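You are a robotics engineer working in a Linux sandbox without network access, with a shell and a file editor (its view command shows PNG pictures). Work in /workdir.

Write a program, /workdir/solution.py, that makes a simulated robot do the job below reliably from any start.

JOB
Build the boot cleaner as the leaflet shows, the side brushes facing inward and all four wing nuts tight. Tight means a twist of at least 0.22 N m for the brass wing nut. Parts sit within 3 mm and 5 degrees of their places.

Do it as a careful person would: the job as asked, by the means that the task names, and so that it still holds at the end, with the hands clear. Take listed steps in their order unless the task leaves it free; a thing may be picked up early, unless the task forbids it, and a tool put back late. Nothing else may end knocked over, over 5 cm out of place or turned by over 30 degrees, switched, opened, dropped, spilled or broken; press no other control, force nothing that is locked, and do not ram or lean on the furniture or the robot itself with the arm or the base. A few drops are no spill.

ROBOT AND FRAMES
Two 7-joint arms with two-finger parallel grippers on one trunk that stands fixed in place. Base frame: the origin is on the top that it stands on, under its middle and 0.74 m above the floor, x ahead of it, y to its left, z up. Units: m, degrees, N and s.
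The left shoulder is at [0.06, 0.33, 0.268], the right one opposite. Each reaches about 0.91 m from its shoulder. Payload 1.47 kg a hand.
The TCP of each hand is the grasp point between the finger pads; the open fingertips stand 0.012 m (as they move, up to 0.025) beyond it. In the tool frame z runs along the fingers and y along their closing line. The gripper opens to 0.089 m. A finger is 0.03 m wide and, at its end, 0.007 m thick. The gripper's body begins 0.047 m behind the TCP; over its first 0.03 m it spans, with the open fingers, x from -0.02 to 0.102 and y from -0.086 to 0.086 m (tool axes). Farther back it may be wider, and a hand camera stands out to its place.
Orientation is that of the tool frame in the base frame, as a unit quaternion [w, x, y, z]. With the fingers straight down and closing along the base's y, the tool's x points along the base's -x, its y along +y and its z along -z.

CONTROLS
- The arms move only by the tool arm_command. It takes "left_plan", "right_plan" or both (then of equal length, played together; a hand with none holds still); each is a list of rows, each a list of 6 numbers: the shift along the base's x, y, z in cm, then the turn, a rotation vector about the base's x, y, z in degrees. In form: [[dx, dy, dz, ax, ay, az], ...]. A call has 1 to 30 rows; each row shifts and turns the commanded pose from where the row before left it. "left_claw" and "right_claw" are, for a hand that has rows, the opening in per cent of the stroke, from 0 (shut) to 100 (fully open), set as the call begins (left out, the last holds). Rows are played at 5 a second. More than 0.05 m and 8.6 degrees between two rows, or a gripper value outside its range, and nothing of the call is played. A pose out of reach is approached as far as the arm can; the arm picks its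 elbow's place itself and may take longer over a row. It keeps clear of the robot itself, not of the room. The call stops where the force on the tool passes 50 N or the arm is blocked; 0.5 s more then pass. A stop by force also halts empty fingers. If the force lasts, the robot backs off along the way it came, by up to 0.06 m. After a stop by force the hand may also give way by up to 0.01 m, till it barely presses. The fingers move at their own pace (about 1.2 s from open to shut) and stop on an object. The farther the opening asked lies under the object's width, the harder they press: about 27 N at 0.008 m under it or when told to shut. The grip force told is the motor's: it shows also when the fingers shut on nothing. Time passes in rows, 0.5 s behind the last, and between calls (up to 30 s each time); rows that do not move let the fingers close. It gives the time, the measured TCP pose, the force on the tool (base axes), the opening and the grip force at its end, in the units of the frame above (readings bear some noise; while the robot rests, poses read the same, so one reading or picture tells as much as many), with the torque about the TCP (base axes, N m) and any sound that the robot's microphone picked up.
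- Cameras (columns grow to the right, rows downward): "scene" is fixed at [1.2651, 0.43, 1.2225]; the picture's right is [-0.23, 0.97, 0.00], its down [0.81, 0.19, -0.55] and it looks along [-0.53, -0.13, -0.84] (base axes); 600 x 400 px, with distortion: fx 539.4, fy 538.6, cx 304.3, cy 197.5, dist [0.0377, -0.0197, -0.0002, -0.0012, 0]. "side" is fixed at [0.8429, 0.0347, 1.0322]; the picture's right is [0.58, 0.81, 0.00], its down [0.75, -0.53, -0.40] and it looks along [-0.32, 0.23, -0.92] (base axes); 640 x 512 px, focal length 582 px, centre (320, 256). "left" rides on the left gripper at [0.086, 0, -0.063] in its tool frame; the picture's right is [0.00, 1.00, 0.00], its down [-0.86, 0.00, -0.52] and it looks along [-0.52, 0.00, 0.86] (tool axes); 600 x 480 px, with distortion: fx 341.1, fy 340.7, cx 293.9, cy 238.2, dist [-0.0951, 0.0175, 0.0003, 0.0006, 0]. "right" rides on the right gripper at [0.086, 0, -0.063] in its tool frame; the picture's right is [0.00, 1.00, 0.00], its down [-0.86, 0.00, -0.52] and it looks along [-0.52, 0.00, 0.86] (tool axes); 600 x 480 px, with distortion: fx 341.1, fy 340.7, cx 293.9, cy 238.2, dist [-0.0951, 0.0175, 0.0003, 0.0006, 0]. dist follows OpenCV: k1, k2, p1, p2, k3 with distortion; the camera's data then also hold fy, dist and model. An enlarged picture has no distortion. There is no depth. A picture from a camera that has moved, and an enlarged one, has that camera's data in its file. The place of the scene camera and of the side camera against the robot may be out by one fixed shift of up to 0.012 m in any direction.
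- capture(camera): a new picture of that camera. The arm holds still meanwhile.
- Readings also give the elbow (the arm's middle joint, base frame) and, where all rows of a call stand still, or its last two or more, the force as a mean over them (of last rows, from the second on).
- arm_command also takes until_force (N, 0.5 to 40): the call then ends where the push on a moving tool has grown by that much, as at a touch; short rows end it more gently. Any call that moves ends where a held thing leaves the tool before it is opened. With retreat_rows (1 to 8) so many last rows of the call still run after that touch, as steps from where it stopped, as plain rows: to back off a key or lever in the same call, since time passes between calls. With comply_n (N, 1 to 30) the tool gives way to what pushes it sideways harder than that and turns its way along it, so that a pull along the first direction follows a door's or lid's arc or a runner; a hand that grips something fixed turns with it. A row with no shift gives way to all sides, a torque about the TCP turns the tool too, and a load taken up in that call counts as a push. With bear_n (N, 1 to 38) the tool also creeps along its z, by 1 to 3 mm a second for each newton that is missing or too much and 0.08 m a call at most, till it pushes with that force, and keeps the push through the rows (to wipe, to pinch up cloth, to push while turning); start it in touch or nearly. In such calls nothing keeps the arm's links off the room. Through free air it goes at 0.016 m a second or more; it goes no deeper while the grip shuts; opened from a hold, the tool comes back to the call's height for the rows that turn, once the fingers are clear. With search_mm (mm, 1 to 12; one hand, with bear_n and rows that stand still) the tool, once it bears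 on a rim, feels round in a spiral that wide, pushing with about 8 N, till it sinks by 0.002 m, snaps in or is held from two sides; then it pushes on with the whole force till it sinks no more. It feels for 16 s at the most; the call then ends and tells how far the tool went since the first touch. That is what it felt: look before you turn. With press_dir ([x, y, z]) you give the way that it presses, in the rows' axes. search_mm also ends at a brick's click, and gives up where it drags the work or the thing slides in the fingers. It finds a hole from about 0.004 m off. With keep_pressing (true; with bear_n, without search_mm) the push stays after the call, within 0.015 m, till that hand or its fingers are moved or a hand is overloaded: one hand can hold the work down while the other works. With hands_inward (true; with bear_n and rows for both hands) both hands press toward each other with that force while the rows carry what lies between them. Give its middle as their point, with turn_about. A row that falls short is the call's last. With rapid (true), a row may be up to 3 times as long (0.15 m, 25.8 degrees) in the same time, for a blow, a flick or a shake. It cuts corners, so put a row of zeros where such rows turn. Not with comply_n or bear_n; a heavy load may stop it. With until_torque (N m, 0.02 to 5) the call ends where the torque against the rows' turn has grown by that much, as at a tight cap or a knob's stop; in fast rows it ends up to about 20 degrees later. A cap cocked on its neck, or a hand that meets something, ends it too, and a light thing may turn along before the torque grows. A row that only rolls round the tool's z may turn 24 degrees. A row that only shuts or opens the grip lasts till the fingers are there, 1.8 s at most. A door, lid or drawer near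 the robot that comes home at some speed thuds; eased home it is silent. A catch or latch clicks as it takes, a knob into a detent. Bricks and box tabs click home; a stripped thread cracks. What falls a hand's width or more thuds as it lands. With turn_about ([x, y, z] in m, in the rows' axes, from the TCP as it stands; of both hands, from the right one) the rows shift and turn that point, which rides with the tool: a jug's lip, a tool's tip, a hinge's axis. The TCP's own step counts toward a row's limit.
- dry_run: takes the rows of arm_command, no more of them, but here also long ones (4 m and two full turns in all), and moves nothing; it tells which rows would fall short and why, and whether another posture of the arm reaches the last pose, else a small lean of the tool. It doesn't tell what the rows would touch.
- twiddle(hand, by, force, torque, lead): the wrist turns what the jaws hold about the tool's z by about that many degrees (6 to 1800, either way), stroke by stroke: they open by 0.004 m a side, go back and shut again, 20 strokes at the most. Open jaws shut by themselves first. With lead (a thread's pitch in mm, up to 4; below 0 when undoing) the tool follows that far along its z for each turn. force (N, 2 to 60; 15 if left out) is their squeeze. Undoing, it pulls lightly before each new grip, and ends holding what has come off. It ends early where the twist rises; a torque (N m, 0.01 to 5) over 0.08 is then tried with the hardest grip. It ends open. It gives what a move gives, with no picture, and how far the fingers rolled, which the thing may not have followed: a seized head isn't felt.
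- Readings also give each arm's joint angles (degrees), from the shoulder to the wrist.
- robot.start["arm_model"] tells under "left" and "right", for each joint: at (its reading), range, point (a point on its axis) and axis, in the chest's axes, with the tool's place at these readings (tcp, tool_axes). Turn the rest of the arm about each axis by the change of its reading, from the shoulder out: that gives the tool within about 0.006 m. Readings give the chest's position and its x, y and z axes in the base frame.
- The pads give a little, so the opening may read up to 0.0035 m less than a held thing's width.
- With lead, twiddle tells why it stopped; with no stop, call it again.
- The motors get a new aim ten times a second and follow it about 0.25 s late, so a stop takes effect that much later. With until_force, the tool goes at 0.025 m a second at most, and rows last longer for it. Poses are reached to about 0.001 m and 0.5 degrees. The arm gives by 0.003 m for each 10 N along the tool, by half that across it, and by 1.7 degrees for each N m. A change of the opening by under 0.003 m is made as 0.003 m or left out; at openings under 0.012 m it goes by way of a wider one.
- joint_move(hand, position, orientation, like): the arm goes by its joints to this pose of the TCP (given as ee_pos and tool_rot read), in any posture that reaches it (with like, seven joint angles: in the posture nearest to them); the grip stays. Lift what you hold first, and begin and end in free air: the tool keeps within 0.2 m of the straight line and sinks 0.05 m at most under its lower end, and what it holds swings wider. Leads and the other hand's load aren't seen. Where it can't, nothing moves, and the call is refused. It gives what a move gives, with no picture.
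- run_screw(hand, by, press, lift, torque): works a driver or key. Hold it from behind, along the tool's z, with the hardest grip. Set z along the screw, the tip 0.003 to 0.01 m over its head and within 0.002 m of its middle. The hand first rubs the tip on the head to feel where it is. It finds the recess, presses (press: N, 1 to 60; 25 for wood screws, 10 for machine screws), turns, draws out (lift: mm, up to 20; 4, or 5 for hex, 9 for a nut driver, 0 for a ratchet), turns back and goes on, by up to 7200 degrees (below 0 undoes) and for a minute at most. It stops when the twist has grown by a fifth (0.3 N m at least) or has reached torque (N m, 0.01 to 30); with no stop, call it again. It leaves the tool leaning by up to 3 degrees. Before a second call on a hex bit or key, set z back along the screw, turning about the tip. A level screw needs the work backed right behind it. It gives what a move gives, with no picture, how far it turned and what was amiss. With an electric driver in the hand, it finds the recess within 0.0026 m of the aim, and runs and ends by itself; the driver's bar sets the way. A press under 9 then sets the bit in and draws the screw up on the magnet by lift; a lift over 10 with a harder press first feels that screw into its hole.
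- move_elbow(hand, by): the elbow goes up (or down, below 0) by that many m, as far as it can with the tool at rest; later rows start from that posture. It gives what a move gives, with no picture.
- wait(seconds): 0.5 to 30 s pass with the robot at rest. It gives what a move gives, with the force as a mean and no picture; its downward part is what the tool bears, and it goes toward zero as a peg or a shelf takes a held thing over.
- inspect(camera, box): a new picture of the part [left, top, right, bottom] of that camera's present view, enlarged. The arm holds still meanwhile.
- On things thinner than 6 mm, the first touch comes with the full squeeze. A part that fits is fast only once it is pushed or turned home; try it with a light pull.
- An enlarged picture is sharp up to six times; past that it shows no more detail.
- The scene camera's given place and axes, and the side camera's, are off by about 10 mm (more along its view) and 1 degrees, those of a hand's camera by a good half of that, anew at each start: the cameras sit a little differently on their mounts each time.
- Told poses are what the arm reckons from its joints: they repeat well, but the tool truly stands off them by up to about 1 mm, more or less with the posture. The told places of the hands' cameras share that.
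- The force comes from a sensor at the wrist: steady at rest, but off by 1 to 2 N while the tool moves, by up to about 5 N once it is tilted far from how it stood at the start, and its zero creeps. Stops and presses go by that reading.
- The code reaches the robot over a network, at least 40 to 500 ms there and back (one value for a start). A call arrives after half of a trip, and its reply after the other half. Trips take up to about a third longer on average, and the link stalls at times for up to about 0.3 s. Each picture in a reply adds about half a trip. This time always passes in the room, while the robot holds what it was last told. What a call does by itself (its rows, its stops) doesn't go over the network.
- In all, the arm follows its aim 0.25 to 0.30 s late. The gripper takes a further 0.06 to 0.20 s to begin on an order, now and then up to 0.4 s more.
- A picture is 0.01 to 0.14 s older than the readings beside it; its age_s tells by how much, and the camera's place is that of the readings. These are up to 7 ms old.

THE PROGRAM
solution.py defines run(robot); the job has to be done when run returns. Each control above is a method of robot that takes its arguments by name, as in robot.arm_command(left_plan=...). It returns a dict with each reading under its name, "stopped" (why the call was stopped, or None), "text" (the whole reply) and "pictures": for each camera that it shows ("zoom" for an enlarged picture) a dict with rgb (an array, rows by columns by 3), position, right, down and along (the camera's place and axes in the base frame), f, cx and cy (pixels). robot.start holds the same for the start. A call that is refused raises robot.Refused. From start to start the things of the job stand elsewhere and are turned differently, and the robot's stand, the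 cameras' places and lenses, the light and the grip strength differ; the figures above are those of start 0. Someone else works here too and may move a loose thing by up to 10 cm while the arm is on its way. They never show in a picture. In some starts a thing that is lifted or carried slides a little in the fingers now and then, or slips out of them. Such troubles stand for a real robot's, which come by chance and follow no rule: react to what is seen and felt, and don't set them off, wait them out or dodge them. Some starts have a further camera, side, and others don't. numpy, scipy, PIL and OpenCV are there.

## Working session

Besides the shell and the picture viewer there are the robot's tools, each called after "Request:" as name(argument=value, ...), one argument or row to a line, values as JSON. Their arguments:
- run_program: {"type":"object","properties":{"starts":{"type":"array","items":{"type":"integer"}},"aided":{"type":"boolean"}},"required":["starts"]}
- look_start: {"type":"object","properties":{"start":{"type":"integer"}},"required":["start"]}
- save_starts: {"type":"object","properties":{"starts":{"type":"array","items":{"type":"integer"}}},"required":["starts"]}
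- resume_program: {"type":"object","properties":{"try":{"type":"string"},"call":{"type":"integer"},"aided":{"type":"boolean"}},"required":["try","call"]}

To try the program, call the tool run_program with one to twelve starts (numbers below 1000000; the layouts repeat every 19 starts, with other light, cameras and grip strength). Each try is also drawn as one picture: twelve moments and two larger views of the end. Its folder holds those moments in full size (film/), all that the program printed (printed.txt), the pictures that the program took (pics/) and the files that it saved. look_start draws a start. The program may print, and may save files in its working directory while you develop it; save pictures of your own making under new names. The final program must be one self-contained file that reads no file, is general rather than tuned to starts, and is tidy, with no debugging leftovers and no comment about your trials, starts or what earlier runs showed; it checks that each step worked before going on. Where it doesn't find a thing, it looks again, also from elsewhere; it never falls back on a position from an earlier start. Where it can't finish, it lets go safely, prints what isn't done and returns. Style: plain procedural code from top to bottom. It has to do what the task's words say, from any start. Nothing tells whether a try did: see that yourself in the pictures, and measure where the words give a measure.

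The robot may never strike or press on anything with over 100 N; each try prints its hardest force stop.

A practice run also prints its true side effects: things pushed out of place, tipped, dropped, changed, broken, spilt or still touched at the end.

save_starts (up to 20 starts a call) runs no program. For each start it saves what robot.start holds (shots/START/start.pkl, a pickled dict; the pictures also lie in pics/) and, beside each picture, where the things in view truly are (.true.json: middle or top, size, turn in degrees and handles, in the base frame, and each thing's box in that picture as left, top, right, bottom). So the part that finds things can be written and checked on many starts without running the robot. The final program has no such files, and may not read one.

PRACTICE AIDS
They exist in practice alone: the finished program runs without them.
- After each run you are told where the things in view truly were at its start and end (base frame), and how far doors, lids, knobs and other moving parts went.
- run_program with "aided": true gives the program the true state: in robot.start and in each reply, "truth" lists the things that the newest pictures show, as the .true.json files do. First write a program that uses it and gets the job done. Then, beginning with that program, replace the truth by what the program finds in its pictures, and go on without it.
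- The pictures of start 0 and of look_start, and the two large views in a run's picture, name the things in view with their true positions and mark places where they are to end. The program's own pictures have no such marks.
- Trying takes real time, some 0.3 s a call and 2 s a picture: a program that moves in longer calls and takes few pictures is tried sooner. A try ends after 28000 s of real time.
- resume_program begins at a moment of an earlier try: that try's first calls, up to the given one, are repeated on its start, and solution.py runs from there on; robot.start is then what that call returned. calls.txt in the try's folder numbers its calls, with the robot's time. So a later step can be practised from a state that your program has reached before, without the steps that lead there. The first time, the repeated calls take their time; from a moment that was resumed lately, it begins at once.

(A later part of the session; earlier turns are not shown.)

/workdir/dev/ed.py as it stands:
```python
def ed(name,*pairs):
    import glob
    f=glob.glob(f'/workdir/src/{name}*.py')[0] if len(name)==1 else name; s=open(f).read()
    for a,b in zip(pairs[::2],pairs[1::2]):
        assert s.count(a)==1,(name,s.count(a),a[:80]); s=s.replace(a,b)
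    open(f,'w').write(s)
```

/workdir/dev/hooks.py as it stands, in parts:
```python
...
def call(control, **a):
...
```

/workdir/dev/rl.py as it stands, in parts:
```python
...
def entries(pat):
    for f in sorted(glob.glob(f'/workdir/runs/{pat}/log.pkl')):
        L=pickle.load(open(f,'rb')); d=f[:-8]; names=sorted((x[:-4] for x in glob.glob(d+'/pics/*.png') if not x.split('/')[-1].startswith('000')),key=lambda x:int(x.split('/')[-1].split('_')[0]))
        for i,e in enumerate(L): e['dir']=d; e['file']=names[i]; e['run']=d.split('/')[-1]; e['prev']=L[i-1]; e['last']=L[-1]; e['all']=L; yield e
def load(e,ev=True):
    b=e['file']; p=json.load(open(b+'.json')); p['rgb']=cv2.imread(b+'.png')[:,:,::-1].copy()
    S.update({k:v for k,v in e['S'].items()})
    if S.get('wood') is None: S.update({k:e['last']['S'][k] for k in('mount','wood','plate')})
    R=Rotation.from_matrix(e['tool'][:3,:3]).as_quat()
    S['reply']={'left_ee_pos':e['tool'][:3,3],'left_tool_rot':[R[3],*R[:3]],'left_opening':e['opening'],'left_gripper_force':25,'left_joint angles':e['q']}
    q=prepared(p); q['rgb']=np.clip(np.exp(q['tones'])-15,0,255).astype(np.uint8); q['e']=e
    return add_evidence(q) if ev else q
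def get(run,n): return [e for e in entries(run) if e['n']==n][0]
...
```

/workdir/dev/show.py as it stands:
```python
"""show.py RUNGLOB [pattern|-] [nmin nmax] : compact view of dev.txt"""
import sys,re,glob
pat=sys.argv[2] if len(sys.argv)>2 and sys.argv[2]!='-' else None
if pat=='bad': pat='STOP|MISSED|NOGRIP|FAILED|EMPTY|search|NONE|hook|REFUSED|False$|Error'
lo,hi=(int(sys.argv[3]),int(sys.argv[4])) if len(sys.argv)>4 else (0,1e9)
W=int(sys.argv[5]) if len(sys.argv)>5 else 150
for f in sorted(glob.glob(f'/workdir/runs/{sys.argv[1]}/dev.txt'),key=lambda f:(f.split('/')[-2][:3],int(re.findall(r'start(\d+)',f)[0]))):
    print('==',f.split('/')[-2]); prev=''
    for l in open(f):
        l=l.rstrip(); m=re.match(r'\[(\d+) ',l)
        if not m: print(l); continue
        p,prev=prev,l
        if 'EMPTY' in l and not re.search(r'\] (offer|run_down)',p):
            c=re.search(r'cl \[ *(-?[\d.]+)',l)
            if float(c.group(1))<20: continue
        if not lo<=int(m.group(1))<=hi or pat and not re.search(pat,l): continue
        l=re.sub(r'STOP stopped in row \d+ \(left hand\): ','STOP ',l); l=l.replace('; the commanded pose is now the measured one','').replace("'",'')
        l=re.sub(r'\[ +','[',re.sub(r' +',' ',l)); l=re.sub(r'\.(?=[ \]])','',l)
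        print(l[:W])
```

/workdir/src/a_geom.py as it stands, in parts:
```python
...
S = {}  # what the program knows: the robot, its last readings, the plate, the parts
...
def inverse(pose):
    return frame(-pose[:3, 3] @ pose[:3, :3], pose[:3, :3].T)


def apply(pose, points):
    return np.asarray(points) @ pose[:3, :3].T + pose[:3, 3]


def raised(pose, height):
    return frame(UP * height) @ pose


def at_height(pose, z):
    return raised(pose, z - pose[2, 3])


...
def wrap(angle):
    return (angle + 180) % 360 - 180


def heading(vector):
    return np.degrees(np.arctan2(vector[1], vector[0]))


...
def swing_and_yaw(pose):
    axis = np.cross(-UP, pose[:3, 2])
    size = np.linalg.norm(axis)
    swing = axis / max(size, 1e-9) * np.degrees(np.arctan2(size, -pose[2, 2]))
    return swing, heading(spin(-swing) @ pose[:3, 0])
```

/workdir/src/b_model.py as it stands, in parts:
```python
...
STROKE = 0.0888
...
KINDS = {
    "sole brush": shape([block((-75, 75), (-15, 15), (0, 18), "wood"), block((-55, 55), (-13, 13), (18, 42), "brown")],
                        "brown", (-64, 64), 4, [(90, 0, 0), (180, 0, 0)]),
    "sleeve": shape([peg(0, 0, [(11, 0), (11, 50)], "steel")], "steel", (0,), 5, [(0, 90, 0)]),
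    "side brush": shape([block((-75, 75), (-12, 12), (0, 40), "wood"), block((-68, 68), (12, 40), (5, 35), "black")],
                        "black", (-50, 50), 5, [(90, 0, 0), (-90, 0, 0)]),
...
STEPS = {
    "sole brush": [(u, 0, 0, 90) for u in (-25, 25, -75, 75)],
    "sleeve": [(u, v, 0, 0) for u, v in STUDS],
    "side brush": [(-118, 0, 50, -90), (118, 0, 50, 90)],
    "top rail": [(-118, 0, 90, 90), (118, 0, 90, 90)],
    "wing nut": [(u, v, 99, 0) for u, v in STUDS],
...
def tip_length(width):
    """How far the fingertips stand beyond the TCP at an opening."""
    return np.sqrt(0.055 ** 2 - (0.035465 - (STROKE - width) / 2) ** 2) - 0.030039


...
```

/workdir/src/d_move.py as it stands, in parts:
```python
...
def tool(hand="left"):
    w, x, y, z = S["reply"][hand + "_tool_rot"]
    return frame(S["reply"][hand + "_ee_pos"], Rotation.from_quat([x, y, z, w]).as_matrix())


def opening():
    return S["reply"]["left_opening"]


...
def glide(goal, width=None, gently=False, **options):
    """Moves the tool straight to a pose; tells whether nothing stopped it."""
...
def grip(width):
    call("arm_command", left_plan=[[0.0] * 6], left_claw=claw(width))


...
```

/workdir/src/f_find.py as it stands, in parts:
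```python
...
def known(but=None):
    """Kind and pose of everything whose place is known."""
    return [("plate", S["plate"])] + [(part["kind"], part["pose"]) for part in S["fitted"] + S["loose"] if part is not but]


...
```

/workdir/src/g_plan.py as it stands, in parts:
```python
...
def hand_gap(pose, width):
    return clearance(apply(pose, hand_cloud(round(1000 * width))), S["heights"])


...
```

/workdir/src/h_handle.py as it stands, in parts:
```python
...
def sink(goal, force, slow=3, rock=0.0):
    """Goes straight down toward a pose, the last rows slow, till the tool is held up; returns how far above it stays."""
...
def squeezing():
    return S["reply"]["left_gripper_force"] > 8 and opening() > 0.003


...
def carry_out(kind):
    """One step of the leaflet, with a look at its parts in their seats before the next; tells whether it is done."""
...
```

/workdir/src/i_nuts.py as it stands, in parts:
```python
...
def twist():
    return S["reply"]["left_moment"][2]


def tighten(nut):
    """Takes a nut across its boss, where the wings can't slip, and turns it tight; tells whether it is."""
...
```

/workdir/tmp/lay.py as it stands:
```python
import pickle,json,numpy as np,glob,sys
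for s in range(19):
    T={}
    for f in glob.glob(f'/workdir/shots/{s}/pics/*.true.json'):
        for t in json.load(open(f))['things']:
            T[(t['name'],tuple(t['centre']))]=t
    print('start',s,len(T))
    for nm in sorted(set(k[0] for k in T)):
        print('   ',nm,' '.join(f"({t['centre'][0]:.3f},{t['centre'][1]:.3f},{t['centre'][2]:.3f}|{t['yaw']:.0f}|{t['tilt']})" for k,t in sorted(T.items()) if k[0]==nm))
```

```bash
cd /workdir && sed -n '331,335p;866,872p' runs/018_start1/calls.txt | cut -c1-900; echo; sed -n '458,463p' runs/018_start17/calls.txt | cut -c1-700; echo; sed -n '629,633p' runs/018_start18/calls.txt | cut -c1-900; grep -h "force on the tool passed" runs/01[5-8]_*/dev.txt | sed 's/.*after the//' | cut -c1-100
```

```text
331 449.9 s arm_command
332 453.2 s arm_command
333 454.1 s arm_command
334 454.9 s arm_command
335 456.0 s arm_command
866 1412.2 s arm_command
867 1415.2 s arm_command
868 1416.2 s arm_command
869 1417.3 s arm_command
870 1418.1 s arm_command
871 1419.3 s arm_command
872 1421.3 s arm_command

458 702.4 s arm_command
459 705.9 s arm_command
460 706.7 s arm_command
461 708.2 s arm_command
462 711.0 s arm_command
463 712.2 s arm_command

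629 1216.2 s arm_command
630 1219.7 s arm_command
631 1221.1 s arm_command
632 1222.2 s arm_command
633 1223.6 s arm_command
  ['grip', 'pick'] [ 111.7 -183.3   17.2] F [1.0, -0.8, -0.1] M -0.02
  ['sink', 'put_down', 'fit'] [-205.5 -119.3   21.6] F [0.3, -0.3, -1.0] M 0.07
  ['sink', 'put_down', 'fit'] [-205.5 -119.8   22.3] F [0.2, -1.6, -0.9] M 0.14
  ['sink', 'put_down', 'fit'] [-152.7 -148.    18.1] F [1.8, 0.0, 1.5] M -0.01
  ['sink', 'put_down', 'fit'] [218.3  44.5  19.6] F [0.0, -0.5, 3.8] M 0.06
  ['grip', 'put_down', 'fit'] [215.4  32.   25.1] F [-3.3, -1.2, 3.8] M 0.11
  ['sink', 'put_down', 'fit'] [200.9  89.2  21.1] F [0.0, 0.1, 0.4] M 0.02
  ['sink', 'put_down', 'fit'] [-205.6  -97.5   22.2] F [0.0, -1.7, 0.1] M 0.12
  ['sink', 'put_down', 'fit'] [-203.9  -97.4   20.8] F [0.1, -0.5, -1.5] M 0.09
  ['sink', 'put_down', 'fit'] [-204.5  -97.9   21. ] F [0.3, -0.9, -1.1] M 0.09
  ['grip', 'put_down', 'fit'] [229.    1.7  16.3] F [0.1, -0.6, 0.9] M 0.0
 ['sink', 'put_down', 'fit'] [245.5 -52.7  20.1] F [-1.4, 0.1, 3.3] M 0.03
  ['sink', 'put_down', 'fit'] [246.1 -52.7  20.3] F [0.0, 0.0, 0.9] M 0.02
```

```bash
cd /workdir && python dev/show.py '018_start0' 'turn|tighten' 0 9999 330 | head -40; python dev/show.py '018_*' 'tighten True|tighten False' | sort | cut -d']' -f2 | sort | uniq -c | tail -20
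```

```text
== 018_start0
[702 1250] torque [tighten] [117.9 49.5 127.9] F [1.5, -0.3, -0.2] M -0.11
[702 1250] turn yaw -17.1 M -0.11 o 0.0167 G 22.8 time_s: 1249.8 left_ee_pos: [0.5098, 0.464, 0.1449] left_tool_rot: [-0.002, 0.989, -0.149, -0.001] left_ft_force: [1.5, -0.3, -0.2] left_moment: [0.08, 0.21, -0.11] left_opening: 0.0167 left_gripper_force: 22.8 left_joint angles: [4.2, 6.2, -21.1, 124.5, 2.6, 49.7, -35.6] left_el
[703 1251] turn yaw -22.1 M 0.37 o 0.0167 G 22.8
[704 1252] turn yaw -28.0 M 0.39 o 0.0173 G 22.6
[705 1253] turn yaw -33.7 M 0.52 o 0.0173 G 22.4
[707 1255] tighten True
[713 1266] torque [tighten] [-117.5 50.2 127.8] F [1.5, 0.4, -0.2] M -0.16
[713 1266] turn yaw -64.2 M -0.16 o 0.0167 G 24.5 time_s: 1265.8 left_ee_pos: [0.3425, 0.2983, 0.1448] left_tool_rot: [0.002, 0.847, -0.531, 0.002] left_ft_force: [1.5, 0.4, -0.2] left_moment: [0.06, 0.17, -0.16] left_opening: 0.0167 left_gripper_force: 24.5 left_joint angles: [15.8, -31.9, -9.9, 160.1, -6.3, 51.4, -52.9] left_e
[714 1267] turn yaw -69.5 M 0.27 o 0.0167 G 24.7
[715 1268] turn yaw -75.3 M 0.42 o 0.0167 G 25.3
[717 1270] tighten True
[725 1284] torque [tighten] [117.6 -50.5 127.3] F [0.7, -0.8, 0.7] M -0.03
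[725 1284] turn yaw -58.3 M -0.03 o 0.0167 G 26.5 time_s: 1283.7 left_ee_pos: [0.5802, 0.3929, 0.1443] left_tool_rot: [-0.002, 0.873, -0.487, 0.002] left_ft_force: [0.7, -0.8, 0.7] left_moment: [0.06, 0.29, -0.03] left_opening: 0.0167 left_gripper_force: 26.5 left_joint angles: [4.5, 15.6, -12.3, 112.1, 4.1, 52.5, -68.1] left_el
[726 1285] turn yaw -63.3 M 0.38 o 0.0167 G 26.1
[727 1286] turn yaw -69.4 M 0.36 o 0.0173 G 26.7
[728 1287] turn yaw -75.0 M 0.66 o 0.0173 G 27.4
[730 1289] tighten True
[736 1300] torque [tighten] [-118.1 -49.7 128.5] F [1.5, -0.1, 0.2] M -0.07
[736 1300] turn yaw -68.0 M -0.07 o 0.0167 G 25.8 time_s: 1299.9 left_ee_pos: [0.4126, 0.2271, 0.1455] left_tool_rot: [0.0, 0.829, -0.559, 0.001] left_ft_force: [1.5, -0.1, 0.2] left_moment: [0.18, 0.25, -0.07] left_opening: 0.0167 left_gripper_force: 25.8 left_joint angles: [17.0, -13.0, -0.7, 145.3, -0.2, 47.6, -51.5] left_elb
[737 1301] turn yaw -73.0 M 0.41 o 0.0167 G 26.5
[739 1303] tighten True
     48  tighten True
      1 == 018_start0
      1 == 018_start1
      1 == 018_start10
      1 == 018_start12
      1 == 018_start13
      1 == 018_start14
      1 == 018_start15
      1 == 018_start16
      1 == 018_start17
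      1 == 018_start18
      1 == 018_start4
      1 == 018_start8
```

```bash
cd /workdir && python dev/show.py '018_*' '\] lower' 0 9999 110 | grep -v == | cut -d' ' -f4- | head -70; python dev/show.py '018_start15' - 322 375 200; python dev/show.py '018_start12' - 352 385 200
```

```text
True short [-0 -0.2 -1.6] q [-11.1, 50.3, -1.8, 72.9, 1.7, 57.0, 2.2]
True short [0.4 -0.1 0.3] q [-39.9, 63.8, 13.5, 55.2, 20.7, 57.8, -89.9]
True short [-0.6 -0.3 -1.9] q [-8.8, 48.7, 11.1, 79.0, -10.2, 53.3, -72.6]
True short [0 -0.4 -0 ] q [-41.8, 60.2, 19.2, 64.0, 16.4, 51.9, -87.5]
True short [-0.3 0.3 -1 ] q [-30.7, 59.7, 3.0, 63.7, 12.1, 36.9, -85.4]
True short [-0.6 -0.3 -2.2] q [2.2, 48.4, 5.2, 78.9, -4.9, 52.5, 18.5]
False short [0.5 -0 34.6] q [40.2, 5.0, -15.5, 141.1, 2.4, 33.8, -27.3]
False short [-0.7 -0.8 24.2] q [-24.1, 11.2, 48.4, 139.8, -16.1, 33.5, 166.6]
False short [-0.4 0.2 34.7] q [-18.3, 6.7, 42.3, 140.8, -7.7, 34.6, -20.3]
False short [-0.5 -0.2 33.4] q [-25.1, 6.7, 49.0, 141.8, -9.3, 33.7, 161.2]
False short [-0.3 0 33.7] q [-26.6, 9.7, 50.9, 139.5, -13.2, 35.1, 164.9]
False short [0.3 -0.3 33.8] q [-21.3, 7.0, 45.4, 141.2, -9.2, 33.8, -18.6]
False short [0.4 0 33.8] q [-11.7, 7.5, 36.3, 139.5, -7.9, 34.8, 160.9]
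True short [0.2 0.7 -1.1] q [-41.7, 63.7, 16.1, 56.1, 18.1, 57.0, -89.3]
False short [0.7 0.1 28 ] q [5.7, 37.4, -9.9, 91.7, 7.3, 51.8, 54.3]
True short [-0.7 -0 -0.4] q [-32.7, 59.7, 6.1, 63.8, 8.8, 36.8, -84.0]
True short [-0.1 -0.6 -1 ] q [-4.6, 58.7, 11.9, 60.7, -11.7, 61.5, -98.9]
True short [-0.3 0.2 -0.1] q [-35.1, 59.3, 7.6, 62.7, 28.0, 54.5, -92.6]
True short [-0.5 -0.7 -1.7] q [-32.7, 60.0, 6.3, 63.5, 7.7, 36.7, -83.1]
True short [-2 0.3 -3.2] q [-14.2, 61.1, 10.9, 65.2, -40.4, 32.1, -127.5]
True short [0.9 -1.1 2.1] q [3.1, 10.0, 21.8, 141.5, -7.7, 29.1, -13.4]
True short [-0.5 -0.8 -1.1] q [-29.1, 65.2, 12.7, 54.0, 20.6, 51.1, -79.6]
True short [-0 0.2 -0.1] q [-30.2, 60.0, 1.9, 62.6, 14.1, 38.1, -86.5]
True short [0.9 0.5 1.7] q [-32.3, 66.2, 5.1, 51.2, 8.8, 43.0, -83.7]
True short [-1.1 -0.7 -3.8] q [-4.8, 58.8, -9.3, 65.2, 46.0, 52.8, 87.1]
True short [-0.2 -1.7 -0.7] q [-35.8, 58.7, 8.9, 64.2, 27.1, 53.2, -92.5]
True short [-0.8 -0.7 -2.2] q [-36.6, 60.2, 12.4, 64.4, 0.7, 36.2, -80.1]
True short [-0.3 0 0.3] q [-37.8, 62.7, 8.8, 56.1, 25.5, 58.3, -92.5]
True short [-0.9 -0.4 -2.1] q [-7.9, 46.1, -12.9, 83.8, 12.1, 51.5, 21.6]
True short [-0.3 -0.2 -0.1] q [-34.0, 59.7, 5.4, 58.4, 11.7, 59.6, -83.8]
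True short [0.7 -0.4 -0.5] q [-13.6, 58.6, -5.3, 67.6, 6.4, 30.7, 87.8]
True short [0.5 0.1 0.3] q [-39.3, 61.2, 24.6, 64.3, -12.8, 41.3, -75.5]
True short [-1.4 -0 -1.9] q [9.8, 36.0, 7.6, 100.8, -6.7, 43.5, -10.8]
True short [-0.8 -0.7 -0.8] q [-37.2, 62.4, 7.3, 56.8, 27.6, 58.0, -93.4]
True short [-0.8 -0.6 -3.6] q [-36.6, 61.2, 13.0, 62.7, -1.0, 37.1, -78.5]
True short [-1.4 0.5 -3.6] q [1.3, 54.4, 0.3, 69.4, -0.1, 56.2, -50.9]
True short [-0.1 -0.1 -0.2] q [-42.8, 63.3, 18.0, 57.3, 16.4, 56.1, -88.7]
True short [-0.9 0.5 -2.5] q [-2.7, 56.7, -13.0, 68.7, 20.1, 42.0, -22.4]
== 018_start15
[325 468] located top rail [391.8 14.9 5.4] err [-0.9 -0.1 1.4] yaw 0.1 lean 0/0 sc [235 233.7] cl [92.4 74.1 83.1 64.2 85 84.1]
[334 485] take MISSED top rail [392 15 5] lean 0 -> pitch 14 roll -23 yaw -75 w 21.3 proper False at [60.7 0.2 47.1] F 0.1
[337 488] search top rail near [393 15 3] -> top rail [375 16 3] lean 0 missing False
[344 501] located top rail [375.1 16.2 3.3] err [-1.6 0 -0.7] yaw -0.8 lean 0/0 sc [255.3 262.7] cl [95.7 76.4 95.4 83.4]
[347 508] lower True short [0.7 -0.4 -0.5] q [-13.6, 58.6, -5.3, 67.6, 6.4, 30.7, 87.8]
[348 511] STOP the held thing left the tool [grip, take, fill_seats] [332.3 -37.1 22.5] F [-0.9, -1.1, 0.8] M -0.01
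[349 513] STOP the held thing left the tool [grip, take, fill_seats] [334.4 -37.3 27.9] F [0.4, -1.1, 2.7] M -0.03
[351 516] take MISSED top rail [375 16 3] lean 0 -> pitch -0 roll 23 yaw 91 w 18.9 proper False at [66 1 28.7] F 0.2
[354 519] search top rail near [375 16 3] -> top rail [353 21 3] lean 0 missing False
[361 529] located top rail [353.9 21.3 0.7] err [-0.3 -0.3 -0.3] yaw -0.1 lean 20/22 sc [218.1 238 ] cl [91.2 83.1 53.5 82.6]
[364 534] lower True short [0.5 0.1 0.3] q [-39.3, 61.2, 24.6, 64.3, -12.8, 41.3, -75.5]
[366 538] take ok top rail [354 21 1] lean 20 -> pitch 15 roll -14 yaw -76 w 24.4 proper True at [-2.2 -0 32.8] F 22.5
[371 545] still_held True [-2.2 -0 32.8] err [-0.9 -0.1 0.6] yaw 0.1 lean 0/8 o 0.0244 sc [191 192]
[374 549] touch [sink, offer, fit] [118.1 5.2 128.3] F [-0.2, -0.2, -1.0] M -0.03
[375 550] touch [sink, offer, fit] [118.6 5.2 128.1] F [-0.5, -0.4, -1.0] M -0.03
[375 550] sink 4 left 8.9 at [118.6 5.2 128.1]
== 018_start12
[356 598] located top rail [391.8 14.8 3.7] err [-0.4 0.8 -0.3] yaw 0.1 lean 0/0 sc [247.6 248.4] cl [97.9 73.4 93 78.7]
[359 607] lower True short [-0 0.2 -0.1] q [-30.2, 60.0, 1.9, 62.6, 14.1, 38.1, -86.5]
[362 612] STOP the held thing left the tool [glide, take, fill_seats] [383.9 86 76.1] F [-0.2, 0.3, 0.4] M -0.07
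[364 615] take MISSED top rail [392 15 4] lean 0 -> pitch 14 roll -17 yaw -74 w 25.2 proper False at [60.9 0 47.3] F 0.1
[371 627] located top rail [409 16.7 1.1] err [-0.6 1.3 0.2] yaw 0.0 lean 24/25 sc [203.3 243.8] cl [98.2 60.3 98.3 85.3]
[374 633] located top rail [409 16.7 1.1] err [-0.5 1.3 0.2] yaw 0.0 lean 25/25 sc [199.8 253.2] cl [98.3 60.4 98.4 85.4 99 86.1]
[377 639] lower True short [0.9 0.5 1.7] q [-32.3, 66.2, 5.1, 51.2, 8.8, 43.0, -83.7]
[380 645] take ok top rail [409 17 1] lean 25 -> pitch 14 roll -17 yaw -75 w 8.9 proper False at [60.2 4.5 47.5] F 20.1
[380 645] offer FAILED
[385 660] touch [sink, put_down, fit] [-255.3 -51.1 21.5] F [-0.1, 0.4, 0.4] M -0.08
```

```bash
cd /workdir && python dev/show.py '018_start1' - 555 600 190; python dev/show.py '018_start1' - 735 851 190 | grep -v located; python dev/show.py '018_start4' - 385 414 190
```

```text
== 018_start1
[555 826] touch [sink, put_down, fit] [-260.2 -123.6 24.6] F [-0.1, -0.1, -0.1] M 0.03
[555 826] sink 3 left 7.3 at [-260.2 -123.6 24.6]
[558 830] put_down wing nut [-260 -120 1] lean 91 tilt 1
[561 833] approach NOGRIP wing nut [-260 -120 1] lean 91 -> None
[569 842] located wing nut [-201.4 -77.1 -0 ] err [-0.7 0.2 0.5] yaw -0.3 lean 123/123 sc [179.7 185.6] cl [54.1 47.6 86.5 61.8]
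[571 846] touch [glide, lower, take] [-199.8 -64.4 52.4] F [0.0, -0.5, -0.2] M 0.01
[571 846] lower False short [0.5 -0 34.6] q [40.2, 5.0, -15.5, 141.1, 2.4, 33.8, -27.3]
[572 847] take MISSED wing nut [-201 -77 -0] lean 123 -> pitch 0 roll 0 yaw -26 w 40.4 proper True at [22.1 0 12.1] F 0.1
[579 854] located wing nut [-147.8 -162.7 0.8] err [-1.3 -0.5 0.3] yaw 1.6 lean 90/90 sc [178.5 185.1] cl [82.1 45.9 82.9 50.1]
[584 863] take ok wing nut [-148 -163 1] lean 90 -> pitch -0 roll 0 yaw 38 w 40.3 proper True at [-17.2 0 16.2] F 27.8
[584 863] offer FAILED
[589 873] touch [sink, put_down, fit] [-172.4 -140.7 16.7] F [0.2, -1.3, -0.3] M 0.17
[590 875] touch [sink, put_down, fit] [-172.3 -140.3 16.7] F [0.3, -0.9, -0.4] M 0.14
[590 875] sink 3 left 6.6 at [-172.3 -140.3 16.7]
[593 879] put_down wing nut [-160 -140 5] lean 22 tilt 68
== 018_start1
[735 1180] check_seat full wing nut (118, -50, 99, 0) err [0.1 -1 0.1] yaw -49.0 lean 0/0 cl [30.1 50.4] d 0.74
[746 1200] touch [glide, lower, take] [-202.1 -70.7 42 ] F [-1.7, -0.6, 0.6] M 0.09
[746 1200] lower False short [-0.7 -0.8 24.2] q [-24.1, 11.2, 48.4, 139.8, -16.1, 33.5, 166.6]
[747 1201] take MISSED wing nut [-202 -77 -0] lean 123 -> pitch 0 roll 0 yaw 155 w 40.4 proper True at [-15.1 0 12.1] F 0.0
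[764 1232] touch [glide, lower, take] [-200.5 -63.5 52.5] F [-0.8, -0.4, -0.2] M 0.03
[764 1232] lower False short [-0.4 0.2 34.7] q [-18.3, 6.7, 42.3, 140.8, -7.7, 34.6, -20.3]
[765 1233] take MISSED wing nut [-202 -77 -0] lean 123 -> pitch 0 roll 0 yaw -26 w 40.4 proper True at [22.1 -0 12.1] F 0.0
[777 1251] touch [glide, lower, take] [-201.2 -60.4 51.2] F [0.0, -0.6, 0.2] M -0.01
[777 1251] lower False short [-0.5 -0.2 33.4] q [-25.1, 6.7, 49.0, 141.8, -9.3, 33.7, 161.2]
[778 1252] take MISSED wing nut [-202 -77 -0] lean 123 -> pitch 0 roll 0 yaw 154 w 40.4 proper True at [-25.1 0 12.1] F 0.0
[789 1274] touch [glide, lower, take] [-201.1 -70.6 51.5] F [-0.6, -0.5, -0.3] M 0.04
[789 1274] lower False short [-0.3 0 33.7] q [-26.6, 9.7, 50.9, 139.5, -13.2, 35.1, 164.9]
[790 1274] take MISSED wing nut [-201 -77 -0] lean 123 -> pitch 0 roll 0 yaw 155 w 40.4 proper True at [-15.1 0 12.1] F 0.1
[808 1308] touch [glide, lower, take] [-200.3 -64.3 51.6] F [-0.2, -0.5, -0.8] M 0.01
[808 1308] lower False short [0.3 -0.3 33.8] q [-21.3, 7.0, 45.4, 141.2, -9.2, 33.8, -18.6]
[809 1309] take MISSED wing nut [-202 -77 -0] lean 123 -> pitch 0 roll 0 yaw -26 w 40.4 proper True at [22.1 0 12.1] F 0.0
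[821 1329] touch [glide, lower, take] [-200.7 -70.9 51.6] F [-0.5, -0.3, -0.1] M 0.04
[821 1329] lower False short [0.4 0 33.8] q [-11.7, 7.5, 36.3, 139.5, -7.9, 34.8, 160.9]
[822 1330] take MISSED wing nut [-201 -77 -0] lean 123 -> pitch 0 roll 0 yaw 155 w 40.4 proper True at [-15.1 0 12.1] F 0.1
[842 1368] take ok wing nut [-201 -77 -0] lean 123 -> pitch 0 roll 0 yaw -39 w 40.0 proper False at [8.1 -2.3 12.4] F 27.7
[842 1368] offer FAILED
[847 1381] touch [sink, put_down, fit] [-199.9 -99.8 18.3] F [-0.2, -0.3, -0.6] M 0.03
[848 1382] touch [sink, put_down, fit] [-199.9 -99.8 18.3] F [-0.2, -0.3, -0.9] M 0.03
[848 1382] sink 3 left 8.1 at [-199.9 -99.8 18.3]
[851 1386] put_down wing nut [-200 -100 0] lean 123 tilt 0
== 018_start4
[385 614] put_down wing nut [160 -140 5] lean 22 tilt 68
[393 625] located wing nut [156.7 -140.1 2.4] err [-0.6 0.2 -0.3] yaw -0.0 lean 0/0 sc [144.4 148.9] cl [62.6 27.6 79.4 45.8]
[395 629] touch [glide, lower, take] [153.4 -141.6 52.6] F [-0.1, -0.6, 0.3] M 0.0
[395 629] lower False short [0.7 0.1 28 ] q [5.7, 37.4, -9.9, 91.7, 7.3, 51.8, 54.3]
[396 630] take MISSED wing nut [157 -140 2] lean 0 -> pitch 0 roll 0 yaw 59 w 40.4 proper True at [4 0 32.8] F 0.2
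[403 640] located wing nut [-101.7 -198.6 -6 ] err [0 0.1 1.2] yaw 1.5 lean 90/79 sc [164.3 177.4] cl [90.7 34.4 85.3 41.9]
[407 645] located wing nut [-101.6 -198.3 -5.6] err [-0.1 0.4 1.7] yaw 1.2 lean 79/79 sc [157.6 177 ] cl [87.5 38.1 86.2 50.3 83.4 48.5]
[413 658] take ok wing nut [-102 -198 -6] lean 79 -> pitch 0 roll 0 yaw -11 w 40.5 proper True at [18 -0 24.9] F 22.5
[413 658] offer FAILED
```

```bash
cd /workdir && cat dev/rl.py; cat tmp/t12.py | head -40; grep -h "lower False" runs/01[0-8]_*/dev.txt | wc -l; grep "touch \['glide', 'lower'" runs/01[4-8]_*/dev.txt | cut -c1-140
```

```text
"""loader for hook logs"""
import pickle,glob,json,cv2,numpy as np,sys,time
from data import source,montage,overlay,evim
exec(source('abcdefghi')); g=globals(); np.set_printoptions(precision=1,suppress=True,linewidth=200)
_st=pickle.load(open('/workdir/shots/0/start.pkl','rb'))
S.update(doubts=[],misses=[],searches=-1,arm={k:np.array(v,float) for k,v in _st['arm_model']['left'].items()},chest=frame(_st['chest position'],np.array(_st['chest axes']).T),shoulder=np.array([.06,.33,.268]))
def entries(pat):
    for f in sorted(glob.glob(f'/workdir/runs/{pat}/log.pkl')):
        L=pickle.load(open(f,'rb')); d=f[:-8]; names=sorted((x[:-4] for x in glob.glob(d+'/pics/*.png') if not x.split('/')[-1].startswith('000')),key=lambda x:int(x.split('/')[-1].split('_')[0]))
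        for i,e in enumerate(L): e['dir']=d; e['file']=names[i]; e['run']=d.split('/')[-1]; e['prev']=L[i-1]; e['last']=L[-1]; e['all']=L; yield e
def load(e,ev=True):
    b=e['file']; p=json.load(open(b+'.json')); p['rgb']=cv2.imread(b+'.png')[:,:,::-1].copy()
    S.update({k:v for k,v in e['S'].items()})
    if S.get('wood') is None: S.update({k:e['last']['S'][k] for k in('mount','wood','plate')})
    R=Rotation.from_matrix(e['tool'][:3,:3]).as_quat()
    S['reply']={'left_ee_pos':e['tool'][:3,3],'left_tool_rot':[R[3],*R[:3]],'left_opening':e['opening'],'left_gripper_force':25,'left_joint angles':e['q']}
    q=prepared(p); q['rgb']=np.clip(np.exp(q['tones'])-15,0,255).astype(np.uint8); q['e']=e
    return add_evidence(q) if ev else q
def get(run,n): return [e for e in entries(run) if e['n']==n][0]
def label(im,t): im=np.ascontiguousarray(im); cv2.putText(im,t,(4,16),0,.55,(255,0,0),2); return im
def truths(e,kind): return [t for t in e['truth'] if {'spacer sleeve':'sleeve','brass wing nut':'wing nut'}.get(t['name'],t['name'])==kind]
def uv(p): return apply(inverse(S['plate']),p)*1e3
# planner test on layouts, or 'odd' poses
import sys,time; sys.path.insert(0,'/workdir/dev')
from rl import *
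from data import truth_pose
from lay import layout
S['reply']=g['_st']
def desc(h):
    R=h['tool']; roll=np.degrees(np.arcsin(R[2,1])); pitch=np.degrees(np.arcsin(R[2,0])); return (f"p{pitch:.0f}" if abs(pitch)>1 else '')+(f"r{roll:.0f}" if abs(roll)>1 else '')+('' if h['proper'] else 'i')
def step(kind,p):
    h=choose_grip(kind,p['pose'])
    if not h: return None
    forget(p); h['pose']=squared(h); pl=seat_for(h); d=desc(h)
    if pl: S['fitted'].append(dict(kind=kind,seat=pl['seat'],pose=seat_pose(pl['seat']))); return f" D{d}"+(f"/{pl['drop']*1e3:.0f}" if pl['drop']>0.0005 else '')
    for n,(turn,drop) in enumerate([(t,0.004) for t in rightings(h)]+[((h['tool']@h['pose'])[:3,:3],0.012)]):
        f=free_place(h,turn,drop)
        if f is not None: break
    else: return ' NOPLACE'
    P=f@h['pose']; le=lean_of(P); goal=0 if le<60 else 90 if le<150 and not(kind=='wing nut' and le>110) else le
    ax=np.cross(P[:3,2],UP); R=spin(ax/(np.linalg.norm(ax)+1e-9)*(le-goal))@P[:3,:3]
    S['loose'].append(dict(kind=kind,pose=laid(kind,R,middle_of(kind,P),BOARD_Z))); return f" {'R' if drop<0.01 else 'F'}{d}>{le:.0f}@{tilt_of(f):.0f}"
def solve(kind,only=None):
    o=''
    for it in range(14):
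        P=sorted(loose(kind),key=lambda p:np.linalg.norm(p['pose'][:3,3]-S['plate'][:3,3]))
        if only: P=S['loose'][-1:]
        if not P or only and ' D' in o or it>4 and only: break
        for p in P:
            r=step(kind,p)
            if r: break
            o+=' X'
        if not r: o+=' STUCK'; S['loose']=[q for q in S['loose'] if q['kind']!=kind]; break
        o+=r
    return o
def setup(s):
    T,c,a,u,v=layout(s); S['plate']=flat([*c,PLATE_Z],a); S['fitted']=[]; S['loose']=[dict(zip(('kind','pose'),truth_pose(g,t))) for t in T]
if sys.argv[1]=='odd':
    for kind,rest in (('sole brush',(90,0,0)),('sole brush',(180,0,0)),('sole brush',(35,0,0)),('sole brush',(130,0,0)),('sleeve',(0,90,0)),('side brush',(90,0,0)),('side brush',(-90,0,0)),('top rail',(90,0,0)),('wing nut',(0,123,0))):
        o=f'{kind} {rest}'; t0=time.time()
        for yaw,u in ((90,-230),(30,230)):
            setup(1); order=list(STEPS); done=order[:order.index(kind)]
8
runs/016_start1/dev.txt:[35 40]     touch ['glide', 'lower', 'pick'] [-189.    13.6   57.7] F [-0.3, 0.3, 1.3] M 0.01
runs/016_start12/dev.txt:[66 100]     touch ['glide', 'lower', 'pick'] [-231.5  -16.4   57.7] F [0.0, 0.8, 1.5] M -0.02
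runs/016_start12/dev.txt:[113 170]     touch ['glide', 'lower', 'pick'] [-230.1  -16.3   57.7] F [-0.1, 0.4, 0.2] M -0.01
runs/016_start12/dev.txt:[127 188]     touch ['glide', 'lower', 'pick'] [-229.9  -15.    57.7] F [-0.2, 0.4, 1.4] M -0.02
runs/016_start12/dev.txt:[140 204]     touch ['glide', 'lower', 'pick'] [-229.2  -14.8   57.7] F [-0.8, 0.2, 1.8] M 0.01
runs/016_start12/dev.txt:[153 222]     touch ['glide', 'lower', 'pick'] [-229.   -15.5   57.7] F [0.2, 0.0, 0.4] M -0.01
runs/016_start12/dev.txt:[166 239]     touch ['glide', 'lower', 'pick'] [-228.3  -17.6   57.9] F [-0.4, 0.4, 1.5] M -0.04
runs/016_start6/dev.txt:[104 135]     touch ['glide', 'lower', 'pick'] [-260.4    1.2   56.8] F [-1.0, 0.1, 1.7] M 0.03
runs/016_start6/dev.txt:[115 147]     touch ['glide', 'lower', 'pick'] [-260.3    0.    57.1] F [-0.8, -0.5, 0.1] M -0.01
runs/016_start6/dev.txt:[126 158]     touch ['glide', 'lower', 'pick'] [-265.1    0.1   50.2] F [0.9, 0.3, 1.3] M 0.01
runs/016_start6/dev.txt:[137 171]     touch ['glide', 'lower', 'pick'] [-264.9   -0.7   49.6] F [0.2, -0.1, 0.1] M 0.0
runs/016_start6/dev.txt:[148 182]     touch ['glide', 'lower', 'pick'] [-263.4    0.8   46.1] F [-1.1, -0.3, 2.8] M 0.03
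runs/016_start6/dev.txt:[159 194]     touch ['glide', 'lower', 'pick'] [-264.4   -0.    46.4] F [-0.2, -0.6, 1.1] M 0.01
runs/016_start6/dev.txt:[170 205]     touch ['glide', 'lower', 'pick'] [-263.9    0.7   46.2] F [-0.4, 0.3, 2.0] M 0.03
runs/016_start6/dev.txt:[181 217]     touch ['glide', 'lower', 'pick'] [-264.9   -0.1   46.2] F [-0.4, 0.2, 0.7] M 0.01
runs/016_start6/dev.txt:[192 230]     touch ['glide', 'lower', 'pick'] [-264.1    0.    46.3] F [-0.6, -0.5, 2.2] M 0.02
runs/016_start6/dev.txt:[203 241]     touch ['glide', 'lower', 'pick'] [-263.9    0.4   46.2] F [-0.5, -0.2, 1.4] M 0.02
runs/016_start6/dev.txt:[214 253]     touch ['glide', 'lower', 'pick'] [-264.4    0.2   46.3] F [0.2, -0.3, 0.6] M 0.0
runs/016_start6/dev.txt:[225 264]     touch ['glide', 'lower', 'pick'] [-263.9    0.    46.1] F [-0.5, -0.5, 1.9] M 0.03
runs/016_start6/dev.txt:[236 276]     touch ['glide', 'lower', 'pick'] [-263.6   -0.3   46.3] F [-0.1, -0.4, 1.1] M 0.0
runs/016_start6/dev.txt:[247 288]     touch ['glide', 'lower', 'pick'] [-263.9    0.4   45.8] F [-0.2, -0.4, -0.2] M 0.0
runs/016_start6/dev.txt:[260 302]     touch ['glide', 'lower', 'pick'] [-263.5    0.5   42.8] F [-0.3, 0.7, 2.2] M -0.04
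runs/016_start6/dev.txt:[273 316]     touch ['glide', 'lower', 'pick'] [-264.1    0.3   42.9] F [-1.5, 0.8, 3.6] M -0.07
runs/016_start6/dev.txt:[286 330]     touch ['glide', 'lower', 'pick'] [-263.7    0.4   42.6] F [-1.0, 0.2, 2.0] M -0.03
runs/016_start6/dev.txt:[299 344]     touch ['glide', 'lower', 'pick'] [-263.9    0.3   38.5] F [-0.6, -0.1, 1.2] M 0.01
runs/016_start6/dev.txt:[312 357]     touch ['glide', 'lower', 'pick'] [-264.    -0.4   38.6] F [-0.9, -0.1, 1.2] M 0.01
runs/016_start6/dev.txt:[325 371]     touch ['glide', 'lower', 'pick'] [-264.4    0.3   38.4] F [-0.3, 0.1, 1.4] M 0.01
runs/016_start6/dev.txt:[338 385]     touch ['glide', 'lower', 'pick'] [-264.3    0.2   38.5] F [-0.1, -0.3, 0.3] M 0.0
runs/016_start6/dev.txt:[351 399]     touch ['glide', 'lower', 'pick'] [-264.8    0.1   38.5] F [-0.8, 0.3, 1.3] M 0.03
runs/016_start6/dev.txt:[364 413]     touch ['glide', 'lower', 'pick'] [-263.9   -0.2   38.4] F [-0.3, -0.4, 0.6] M 0.0
runs/016_start6/dev.txt:[377 426]     touch ['glide', 'lower', 'pick'] [-263.5    0.5   38.2] F [-0.9, 0.2, 1.8] M 0.03
runs/017_start1/dev.txt:[55 84]     touch ['glide', 'lower', 'take'] [-198.1  -36.3   47.8] F [-0.2, 0.3, 1.6] M -0.02
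runs/018_start1/dev.txt:[571 846]     touch ['glide', 'lower', 'take'] [-199.8  -64.4   52.4] F [0.0, -0.5, -0.2] M 0.01
runs/018_start1/dev.txt:[746 1200]     touch ['glide', 'lower', 'take'] [-202.1  -70.7   42. ] F [-1.7, -0.6, 0.6] M 0.09
runs/018_start1/dev.txt:[764 1232]     touch ['glide', 'lower', 'take'] [-200.5  -63.5   52.5] F [-0.8, -0.4, -0.2] M 0.03
runs/018_start1/dev.txt:[777 1251]     touch ['glide', 'lower', 'take'] [-201.2  -60.4   51.2] F [0.0, -0.6, 0.2] M -0.01
runs/018_start1/dev.txt:[789 1274]     touch ['glide', 'lower', 'take'] [-201.1  -70.6   51.5] F [-0.6, -0.5, -0.3] M 0.04
runs/018_start1/dev.txt:[808 1308]     touch ['glide', 'lower', 'take'] [-200.3  -64.3   51.6] F [-0.2, -0.5, -0.8] M 0.01
runs/018_start1/dev.txt:[821 1329]     touch ['glide', 'lower', 'take'] [-200.7  -70.9   51.6] F [-0.5, -0.3, -0.1] M 0.04
runs/018_start4/dev.txt:[395 629]     touch ['glide', 'lower', 'take'] [ 153.4 -141.6   52.6] F [-0.1, -0.6, 0.3] M 0.0
```

```bash
cd /workdir && cat > tmp/v1.py <<'E'
import sys; sys.path.insert(0,'/workdir/dev')
from rl import *
cases=[('018_start1',571,[-199.8,-64.4,52.4]),('018_start1',746,[-202.1,-70.7,42]),('018_start1',764,[-200.5,-63.5,52.5]),('018_start1',777,[-201.2,-60.4,51.2]),('018_start1',789,[-201.1,-70.6,51.5]),('018_start1',808,[-200.3,-64.3,51.6]),('018_start1',821,[-200.7,-70.9,51.6]),('018_start4',395,[153.4,-141.6,52.6]),('017_start1',55,[-198.1,-36.3,47.8])]
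for run,n,at in cases:
    E=[e for e in entries(run) if e['n']<n]; e=E[-1]; load(e,False)
    T=e['tool'].copy(); T[:3,3]=apply(S['plate'],np.array(at)/1000)
    best=[]
    for kind,pose in known():
        for pc in KINDS[kind]['solids']:
            P=apply(inverse(T),apply(pose,np.vstack([pc['edges'][:,:3],pc['corners']])))*1e3
            P=P[(P[:,2]<-30)&(np.abs(P[:,0])<25)]
            if len(P): p=P[np.abs(P[:,1]).argmin()]; best.append((abs(p[1]),kind,p.round(),P[:,2].min().round()))
    print(run,n,'o',e['opening'],'yaw',round(wrap(swing_and_yaw(T)[1]-heading(S['plate'][:3,0]))),[b[1:] for b in sorted(best,key=lambda b:b[0])[:2]])
E
OMP_NUM_THREADS=1 python tmp/v1.py; ls runs/018_start1/film | head -20
```

```text
018_start1 571 o 0.0488 yaw -95 [('side brush', array([-24., -68., -37.]), np.float64(-37.0)), ('top rail', array([-24., -68., -37.]), np.float64(-46.0))]
018_start1 746 o 0.0488 yaw 85 [('top rail', array([ 24.,  70., -57.]), np.float64(-58.0)), ('side brush', array([ 24.,  70., -48.]), np.float64(-49.0))]
018_start1 764 o 0.0488 yaw -95 [('side brush', array([-22., -69., -37.]), np.float64(-37.0)), ('top rail', array([-22., -69., -37.]), np.float64(-46.0))]
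018_start1 777 o 0.0488 yaw 84 [('side brush', array([ 23.,  69., -39.]), np.float64(-39.0)), ('top rail', array([ 23.,  69., -39.]), np.float64(-48.0))]
018_start1 789 o 0.0488 yaw 84 [('side brush', array([ 25.,  69., -38.]), np.float64(-38.0)), ('top rail', array([ 25.,  69., -38.]), np.float64(-47.0))]
018_start1 808 o 0.0488 yaw -95 [('top rail', array([-24., -68., -47.]), np.float64(-48.0)), ('side brush', array([-24., -68., -38.]), np.float64(-39.0))]
018_start1 821 o 0.0488 yaw 85 [('top rail', array([ 24.,  69., -47.]), np.float64(-47.0)), ('side brush', array([ 24.,  69., -38.]), np.float64(-38.0))]
018_start4 395 o 0.0547 yaw 15 [('side brush', array([ -5., -71., -33.]), np.float64(-37.0)), ('top rail', array([ -5., -71., -37.]), np.float64(-46.0))]
017_start1 55 o 0.0559 yaw -79 [('plate', array([ 22., -72., -30.]), np.float64(-70.0))]
00_0s.png
01_55s.png
02_100s.png
03_158s.png
04_246s.png
05_384s.png
06_593s.png
07_731s.png
08_902s.png
09_1115s.png
10_1376s.png
11_1635s.png
```

```bash
cd /workdir && cat > solution.py <<'E'
def run(robot):
    print(robot.start["left_ee_pos"], robot.start["left_opening"])
    r = robot.arm_command(left_plan=[[0,0,-2.3,0,0,0],[0,0,0,0,0,0]])
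    for n in range(16):
        r = robot.arm_command(left_plan=[[0,0,-0.1,0,0,0],[0,0,0,0,0,0]])
        print(r["left_ee_pos"][2], r["left_ft_force"], r["left_opening"], r["left_gripper_force"], r["stopped"] and r["stopped"][:400])
        if r["stopped"] or r["left_ft_force"][2] > 15: break
E
```

```text
(no output)
```

Request:
resume_program(
  try="018_start18",
  call=629,
)

```text
start 18: the program ran to its end; ended at 1236 s after 15 calls; force stops 1, the hardest at 50 N; side effects: bs nut2 is still touched; picture: runs/019_start18/film.png
truly, at the start (base frame, m): sole brush middle [0.315, 0.223, 0.03], turned 45.0 degrees; sole brush middle [0.271, 0.179, 0.03], turned 45.0 degrees; sole brush middle [0.583, 0.491, 0.03], turned 45.0 degrees; sole brush middle [0.627, 0.535, 0.03], turned 45.0 degrees; side brush middle [0.22, 0.128, 0.029], turned 45.0 degrees; top rail middle [0.172, 0.08, 0.021], turned 45.0 degrees; side brush middle [0.623, 0.639, 0.029], turned -127.0 degrees; top rail middle [0.726, 0.634, 0.021], turned 45.0 degrees; spacer sleeve middle [0.32, 0.042, 0.034], turned -137.0 degrees; spacer sleeve middle [0.392, 0.136, 0.034], turned 99.0 degrees; spacer sleeve middle [0.645, 0.383, 0.034], turned 35.0 degrees; spacer sleeve middle [0.684, 0.418, 0.034], turned -112.0 degrees; brass wing nut middle [0.463, 0.114, 0.017], turned 89.0 degrees; brass wing nut middle [0.441, 0.046, 0.01], turned -124.0 degrees; brass wing nut middle [0.79, 0.463, 0.017], turned 179.0 degrees; brass wing nut middle [0.554, 0.173, 0.017], turned -7.0 degrees
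truly, at the end (base frame, m): sole brush middle [0.442, 0.327, 0.038], turned 45.0 degrees; sole brush middle [0.406, 0.292, 0.038], turned 45.0 degrees; sole brush middle [0.476, 0.363, 0.038], turned 45.0 degrees; sole brush middle [0.511, 0.399, 0.038], turned 45.0 degrees; side brush middle [0.385, 0.272, 0.087], turned 45.0 degrees; top rail middle [0.376, 0.261, 0.111], turned 45.0 degrees; side brush middle [0.533, 0.419, 0.087], turned -135.0 degrees; top rail middle [0.542, 0.429, 0.111], turned 45.0 degrees; spacer sleeve middle [0.411, 0.227, 0.042], turned -115.0 degrees; spacer sleeve middle [0.34, 0.297, 0.042], turned 130.0 degrees; spacer sleeve middle [0.578, 0.394, 0.042], turned 37.0 degrees; spacer sleeve middle [0.508, 0.465, 0.042], turned -117.0 degrees; brass wing nut middle [0.411, 0.227, 0.126], turned 105.0 degrees; brass wing nut middle [0.34, 0.297, 0.126], turned 152.0 degrees; brass wing nut middle [0.672, 0.475, 0.018], turned 108.0 degrees; brass wing nut middle [0.578, 0.394, 0.126], turned -173.0 degrees
[0.6683, 0.4827, 0.0715] 0.0204
0.0481 [-0.1, 0.0, 0.5] 0.0204 27.8 None
0.047 [-0.4, 0.2, 0.6] 0.0204 27.4 None
0.0457 [-0.3, 0.0, 0.6] 0.0204 27.5 None
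0.0447 [-0.3, 0.0, 0.5] 0.0204 27.9 None
0.0437 [-0.2, 0.2, 0.9] 0.0204 28.0 None
0.043 [-0.3, 0.1, 0.6] 0.0204 27.8 None
0.043 [-0.3, 0.0, 0.7] 0.0204 27.2 None
0.0416 [-0.3, 0.2, 0.7] 0.0204 27.5 None
0.0405 [-0.3, 0.2, 0.7] 0.0204 27.5 None
0.0396 [-0.3, 0.3, 0.8] 0.0204 27.3 None
0.0385 [-0.3, 0.3, 0.9] 0.0204 27.9 None
0.0376 [-0.2, 0.3, 0.7] 0.0204 27.3 None
0.0375 [-0.6, 0.2, 2.8] 0.0204 27.9 None
0.0378 [0.3, 0.3, 1.1] 0.0204 27.6 stopped in row 2 (left hand): the force on the tool passed its limit at 50 N (the readings are from after the stop); the commanded pose is now the measured one
```

```bash
cd /workdir/dev && python - <<'E'
from ed import ed
ed('b','''    spans += [((-22, 22), (-50, 50), (-90, -58)), ((-40, 40), (-52, 52), (-200, -85)),
              ((-55, -20), (-22, 22), (-135, -82)), ((30, 95), (-12, 12), (-130, -75)),
              ((62, 110), (-24, 24), (-88, -40))]''','''    spans += [((-15, 15), (-knuckles, knuckles), (-80, -44)), ((-22, 22), (-50, 50), (-90, -58)),
              ((-40, 40), (-52, 52), (-200, -85)), ((-55, -20), (-22, 22), (-135, -82)),
              ((30, 95), (-12, 12), (-130, -75)), ((62, 110), (-24, 24), (-88, -40))]''',
'''    y, tip = 500 * width, 1000 * tip_length(width)''','''    y, tip, knuckles = 500 * width, 1000 * tip_length(width), 88 - 360 * (STROKE - width)''')
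ed('d','''def raise_elbow():''','''def come_to_rest():
    call("arm_command", left_plan=[[0.0] * 6])


def raise_elbow():''')
ed('h','''        if not glide(free):
            return False
    return margin''','''        if not glide(free):
            return False
        come_to_rest()
    return margin''',
'''    sink(at_height(tool(), place[2, 3] - 0.008), 3, slow=10)
''','''    come_to_rest()
    sink(at_height(tool(), place[2, 3] - np.clip(hand_gap(place, opening()), 0, 0.008)), 3, slow=10)
''')
ed('f','''        S.get("dbg0", []).append((kind, everywhere, pose, colours, lines, whole))
''','')
ed('i','''    idle = twist()
    grip(0.007)
''','''    idle = twist()
    grip(0.007)
    if not squeezing():
        vacate(nut)
''',
'''    glide(raised(tool(), 0.04))
    return tight
''','''    glide(raised(tool(), 0.04))
    return tight


def tighten_all():
    """Tightens the nuts, with a fresh look at them after any that fails; returns how many stay slack."""
    slack = list(STEPS["wing nut"])
    for _ in range(6):
        for nut in [part for part in S["fitted"] if part["kind"] == "wing nut" and part["seat"] in slack]:
            if tighten(nut):
                slack.remove(nut["seat"])
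        if not slack or not carry_out("wing nut"):
            break
    return len(slack)
''',
'''    slack = [nut for nut in S["fitted"] if nut["kind"] == "wing nut"]
    for _ in range(4):
        slack = [nut for nut in slack if not tighten(nut)]
    return f"{len(slack)} x tightening a wing nut" if slack else None''','''    slack = tighten_all()
    return f"{slack} x tightening a wing nut" if slack else None''')
ed('h','''        S["fitted"] = [other for other in S["fitted"] if other is not part]
''','''        vacate(part)
''')
ed('f','''def doubt(part):''','''def vacate(part):
    S["fitted"] = [other for other in S["fitted"] if other is not part]


def doubt(part):''')
E
cat > build.sh <<'E'
#!/bin/bash
cd /workdir
if [ "$1" = final ]; then cat src/*.py | grep -v '"dbg' > solution.py; else cat src/*.py dev/hooks.py > solution.py; fi
python -c "
import ast,sys; ast.parse(open('solution.py').read())"; python -m pyflakes solution.py 2>/dev/null; wc -l solution.py
E
./build.sh; cd ..; sed -n 40,70p tmp/t12.py
```

```text
1620 solution.py
            setup(1); order=list(STEPS); done=order[:order.index(kind)]
            S['fitted']=[dict(kind=k,seat=x,pose=seat_pose(x)) for k in done for x in STEPS[k]]
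            S['loose']=[q for q in S['loose'] if q['kind'] not in done+[kind]]
            S['loose'].append(dict(kind=kind,pose=laid(kind,S['plate'][:3,:3]@spin(UP*yaw)@spin(rest),apply(S['plate'],[u/1e3,0,0]),BOARD_Z)))
            o+=' |'+solve(kind,True)
        print(o,round(time.time()-t0),flush=True)
else:
  for s in map(int,sys.argv[1:]):
    setup(s); t0=time.time(); print(s,'|'.join(solve(k) for k in STEPS),round(time.time()-t0),flush=True)
```

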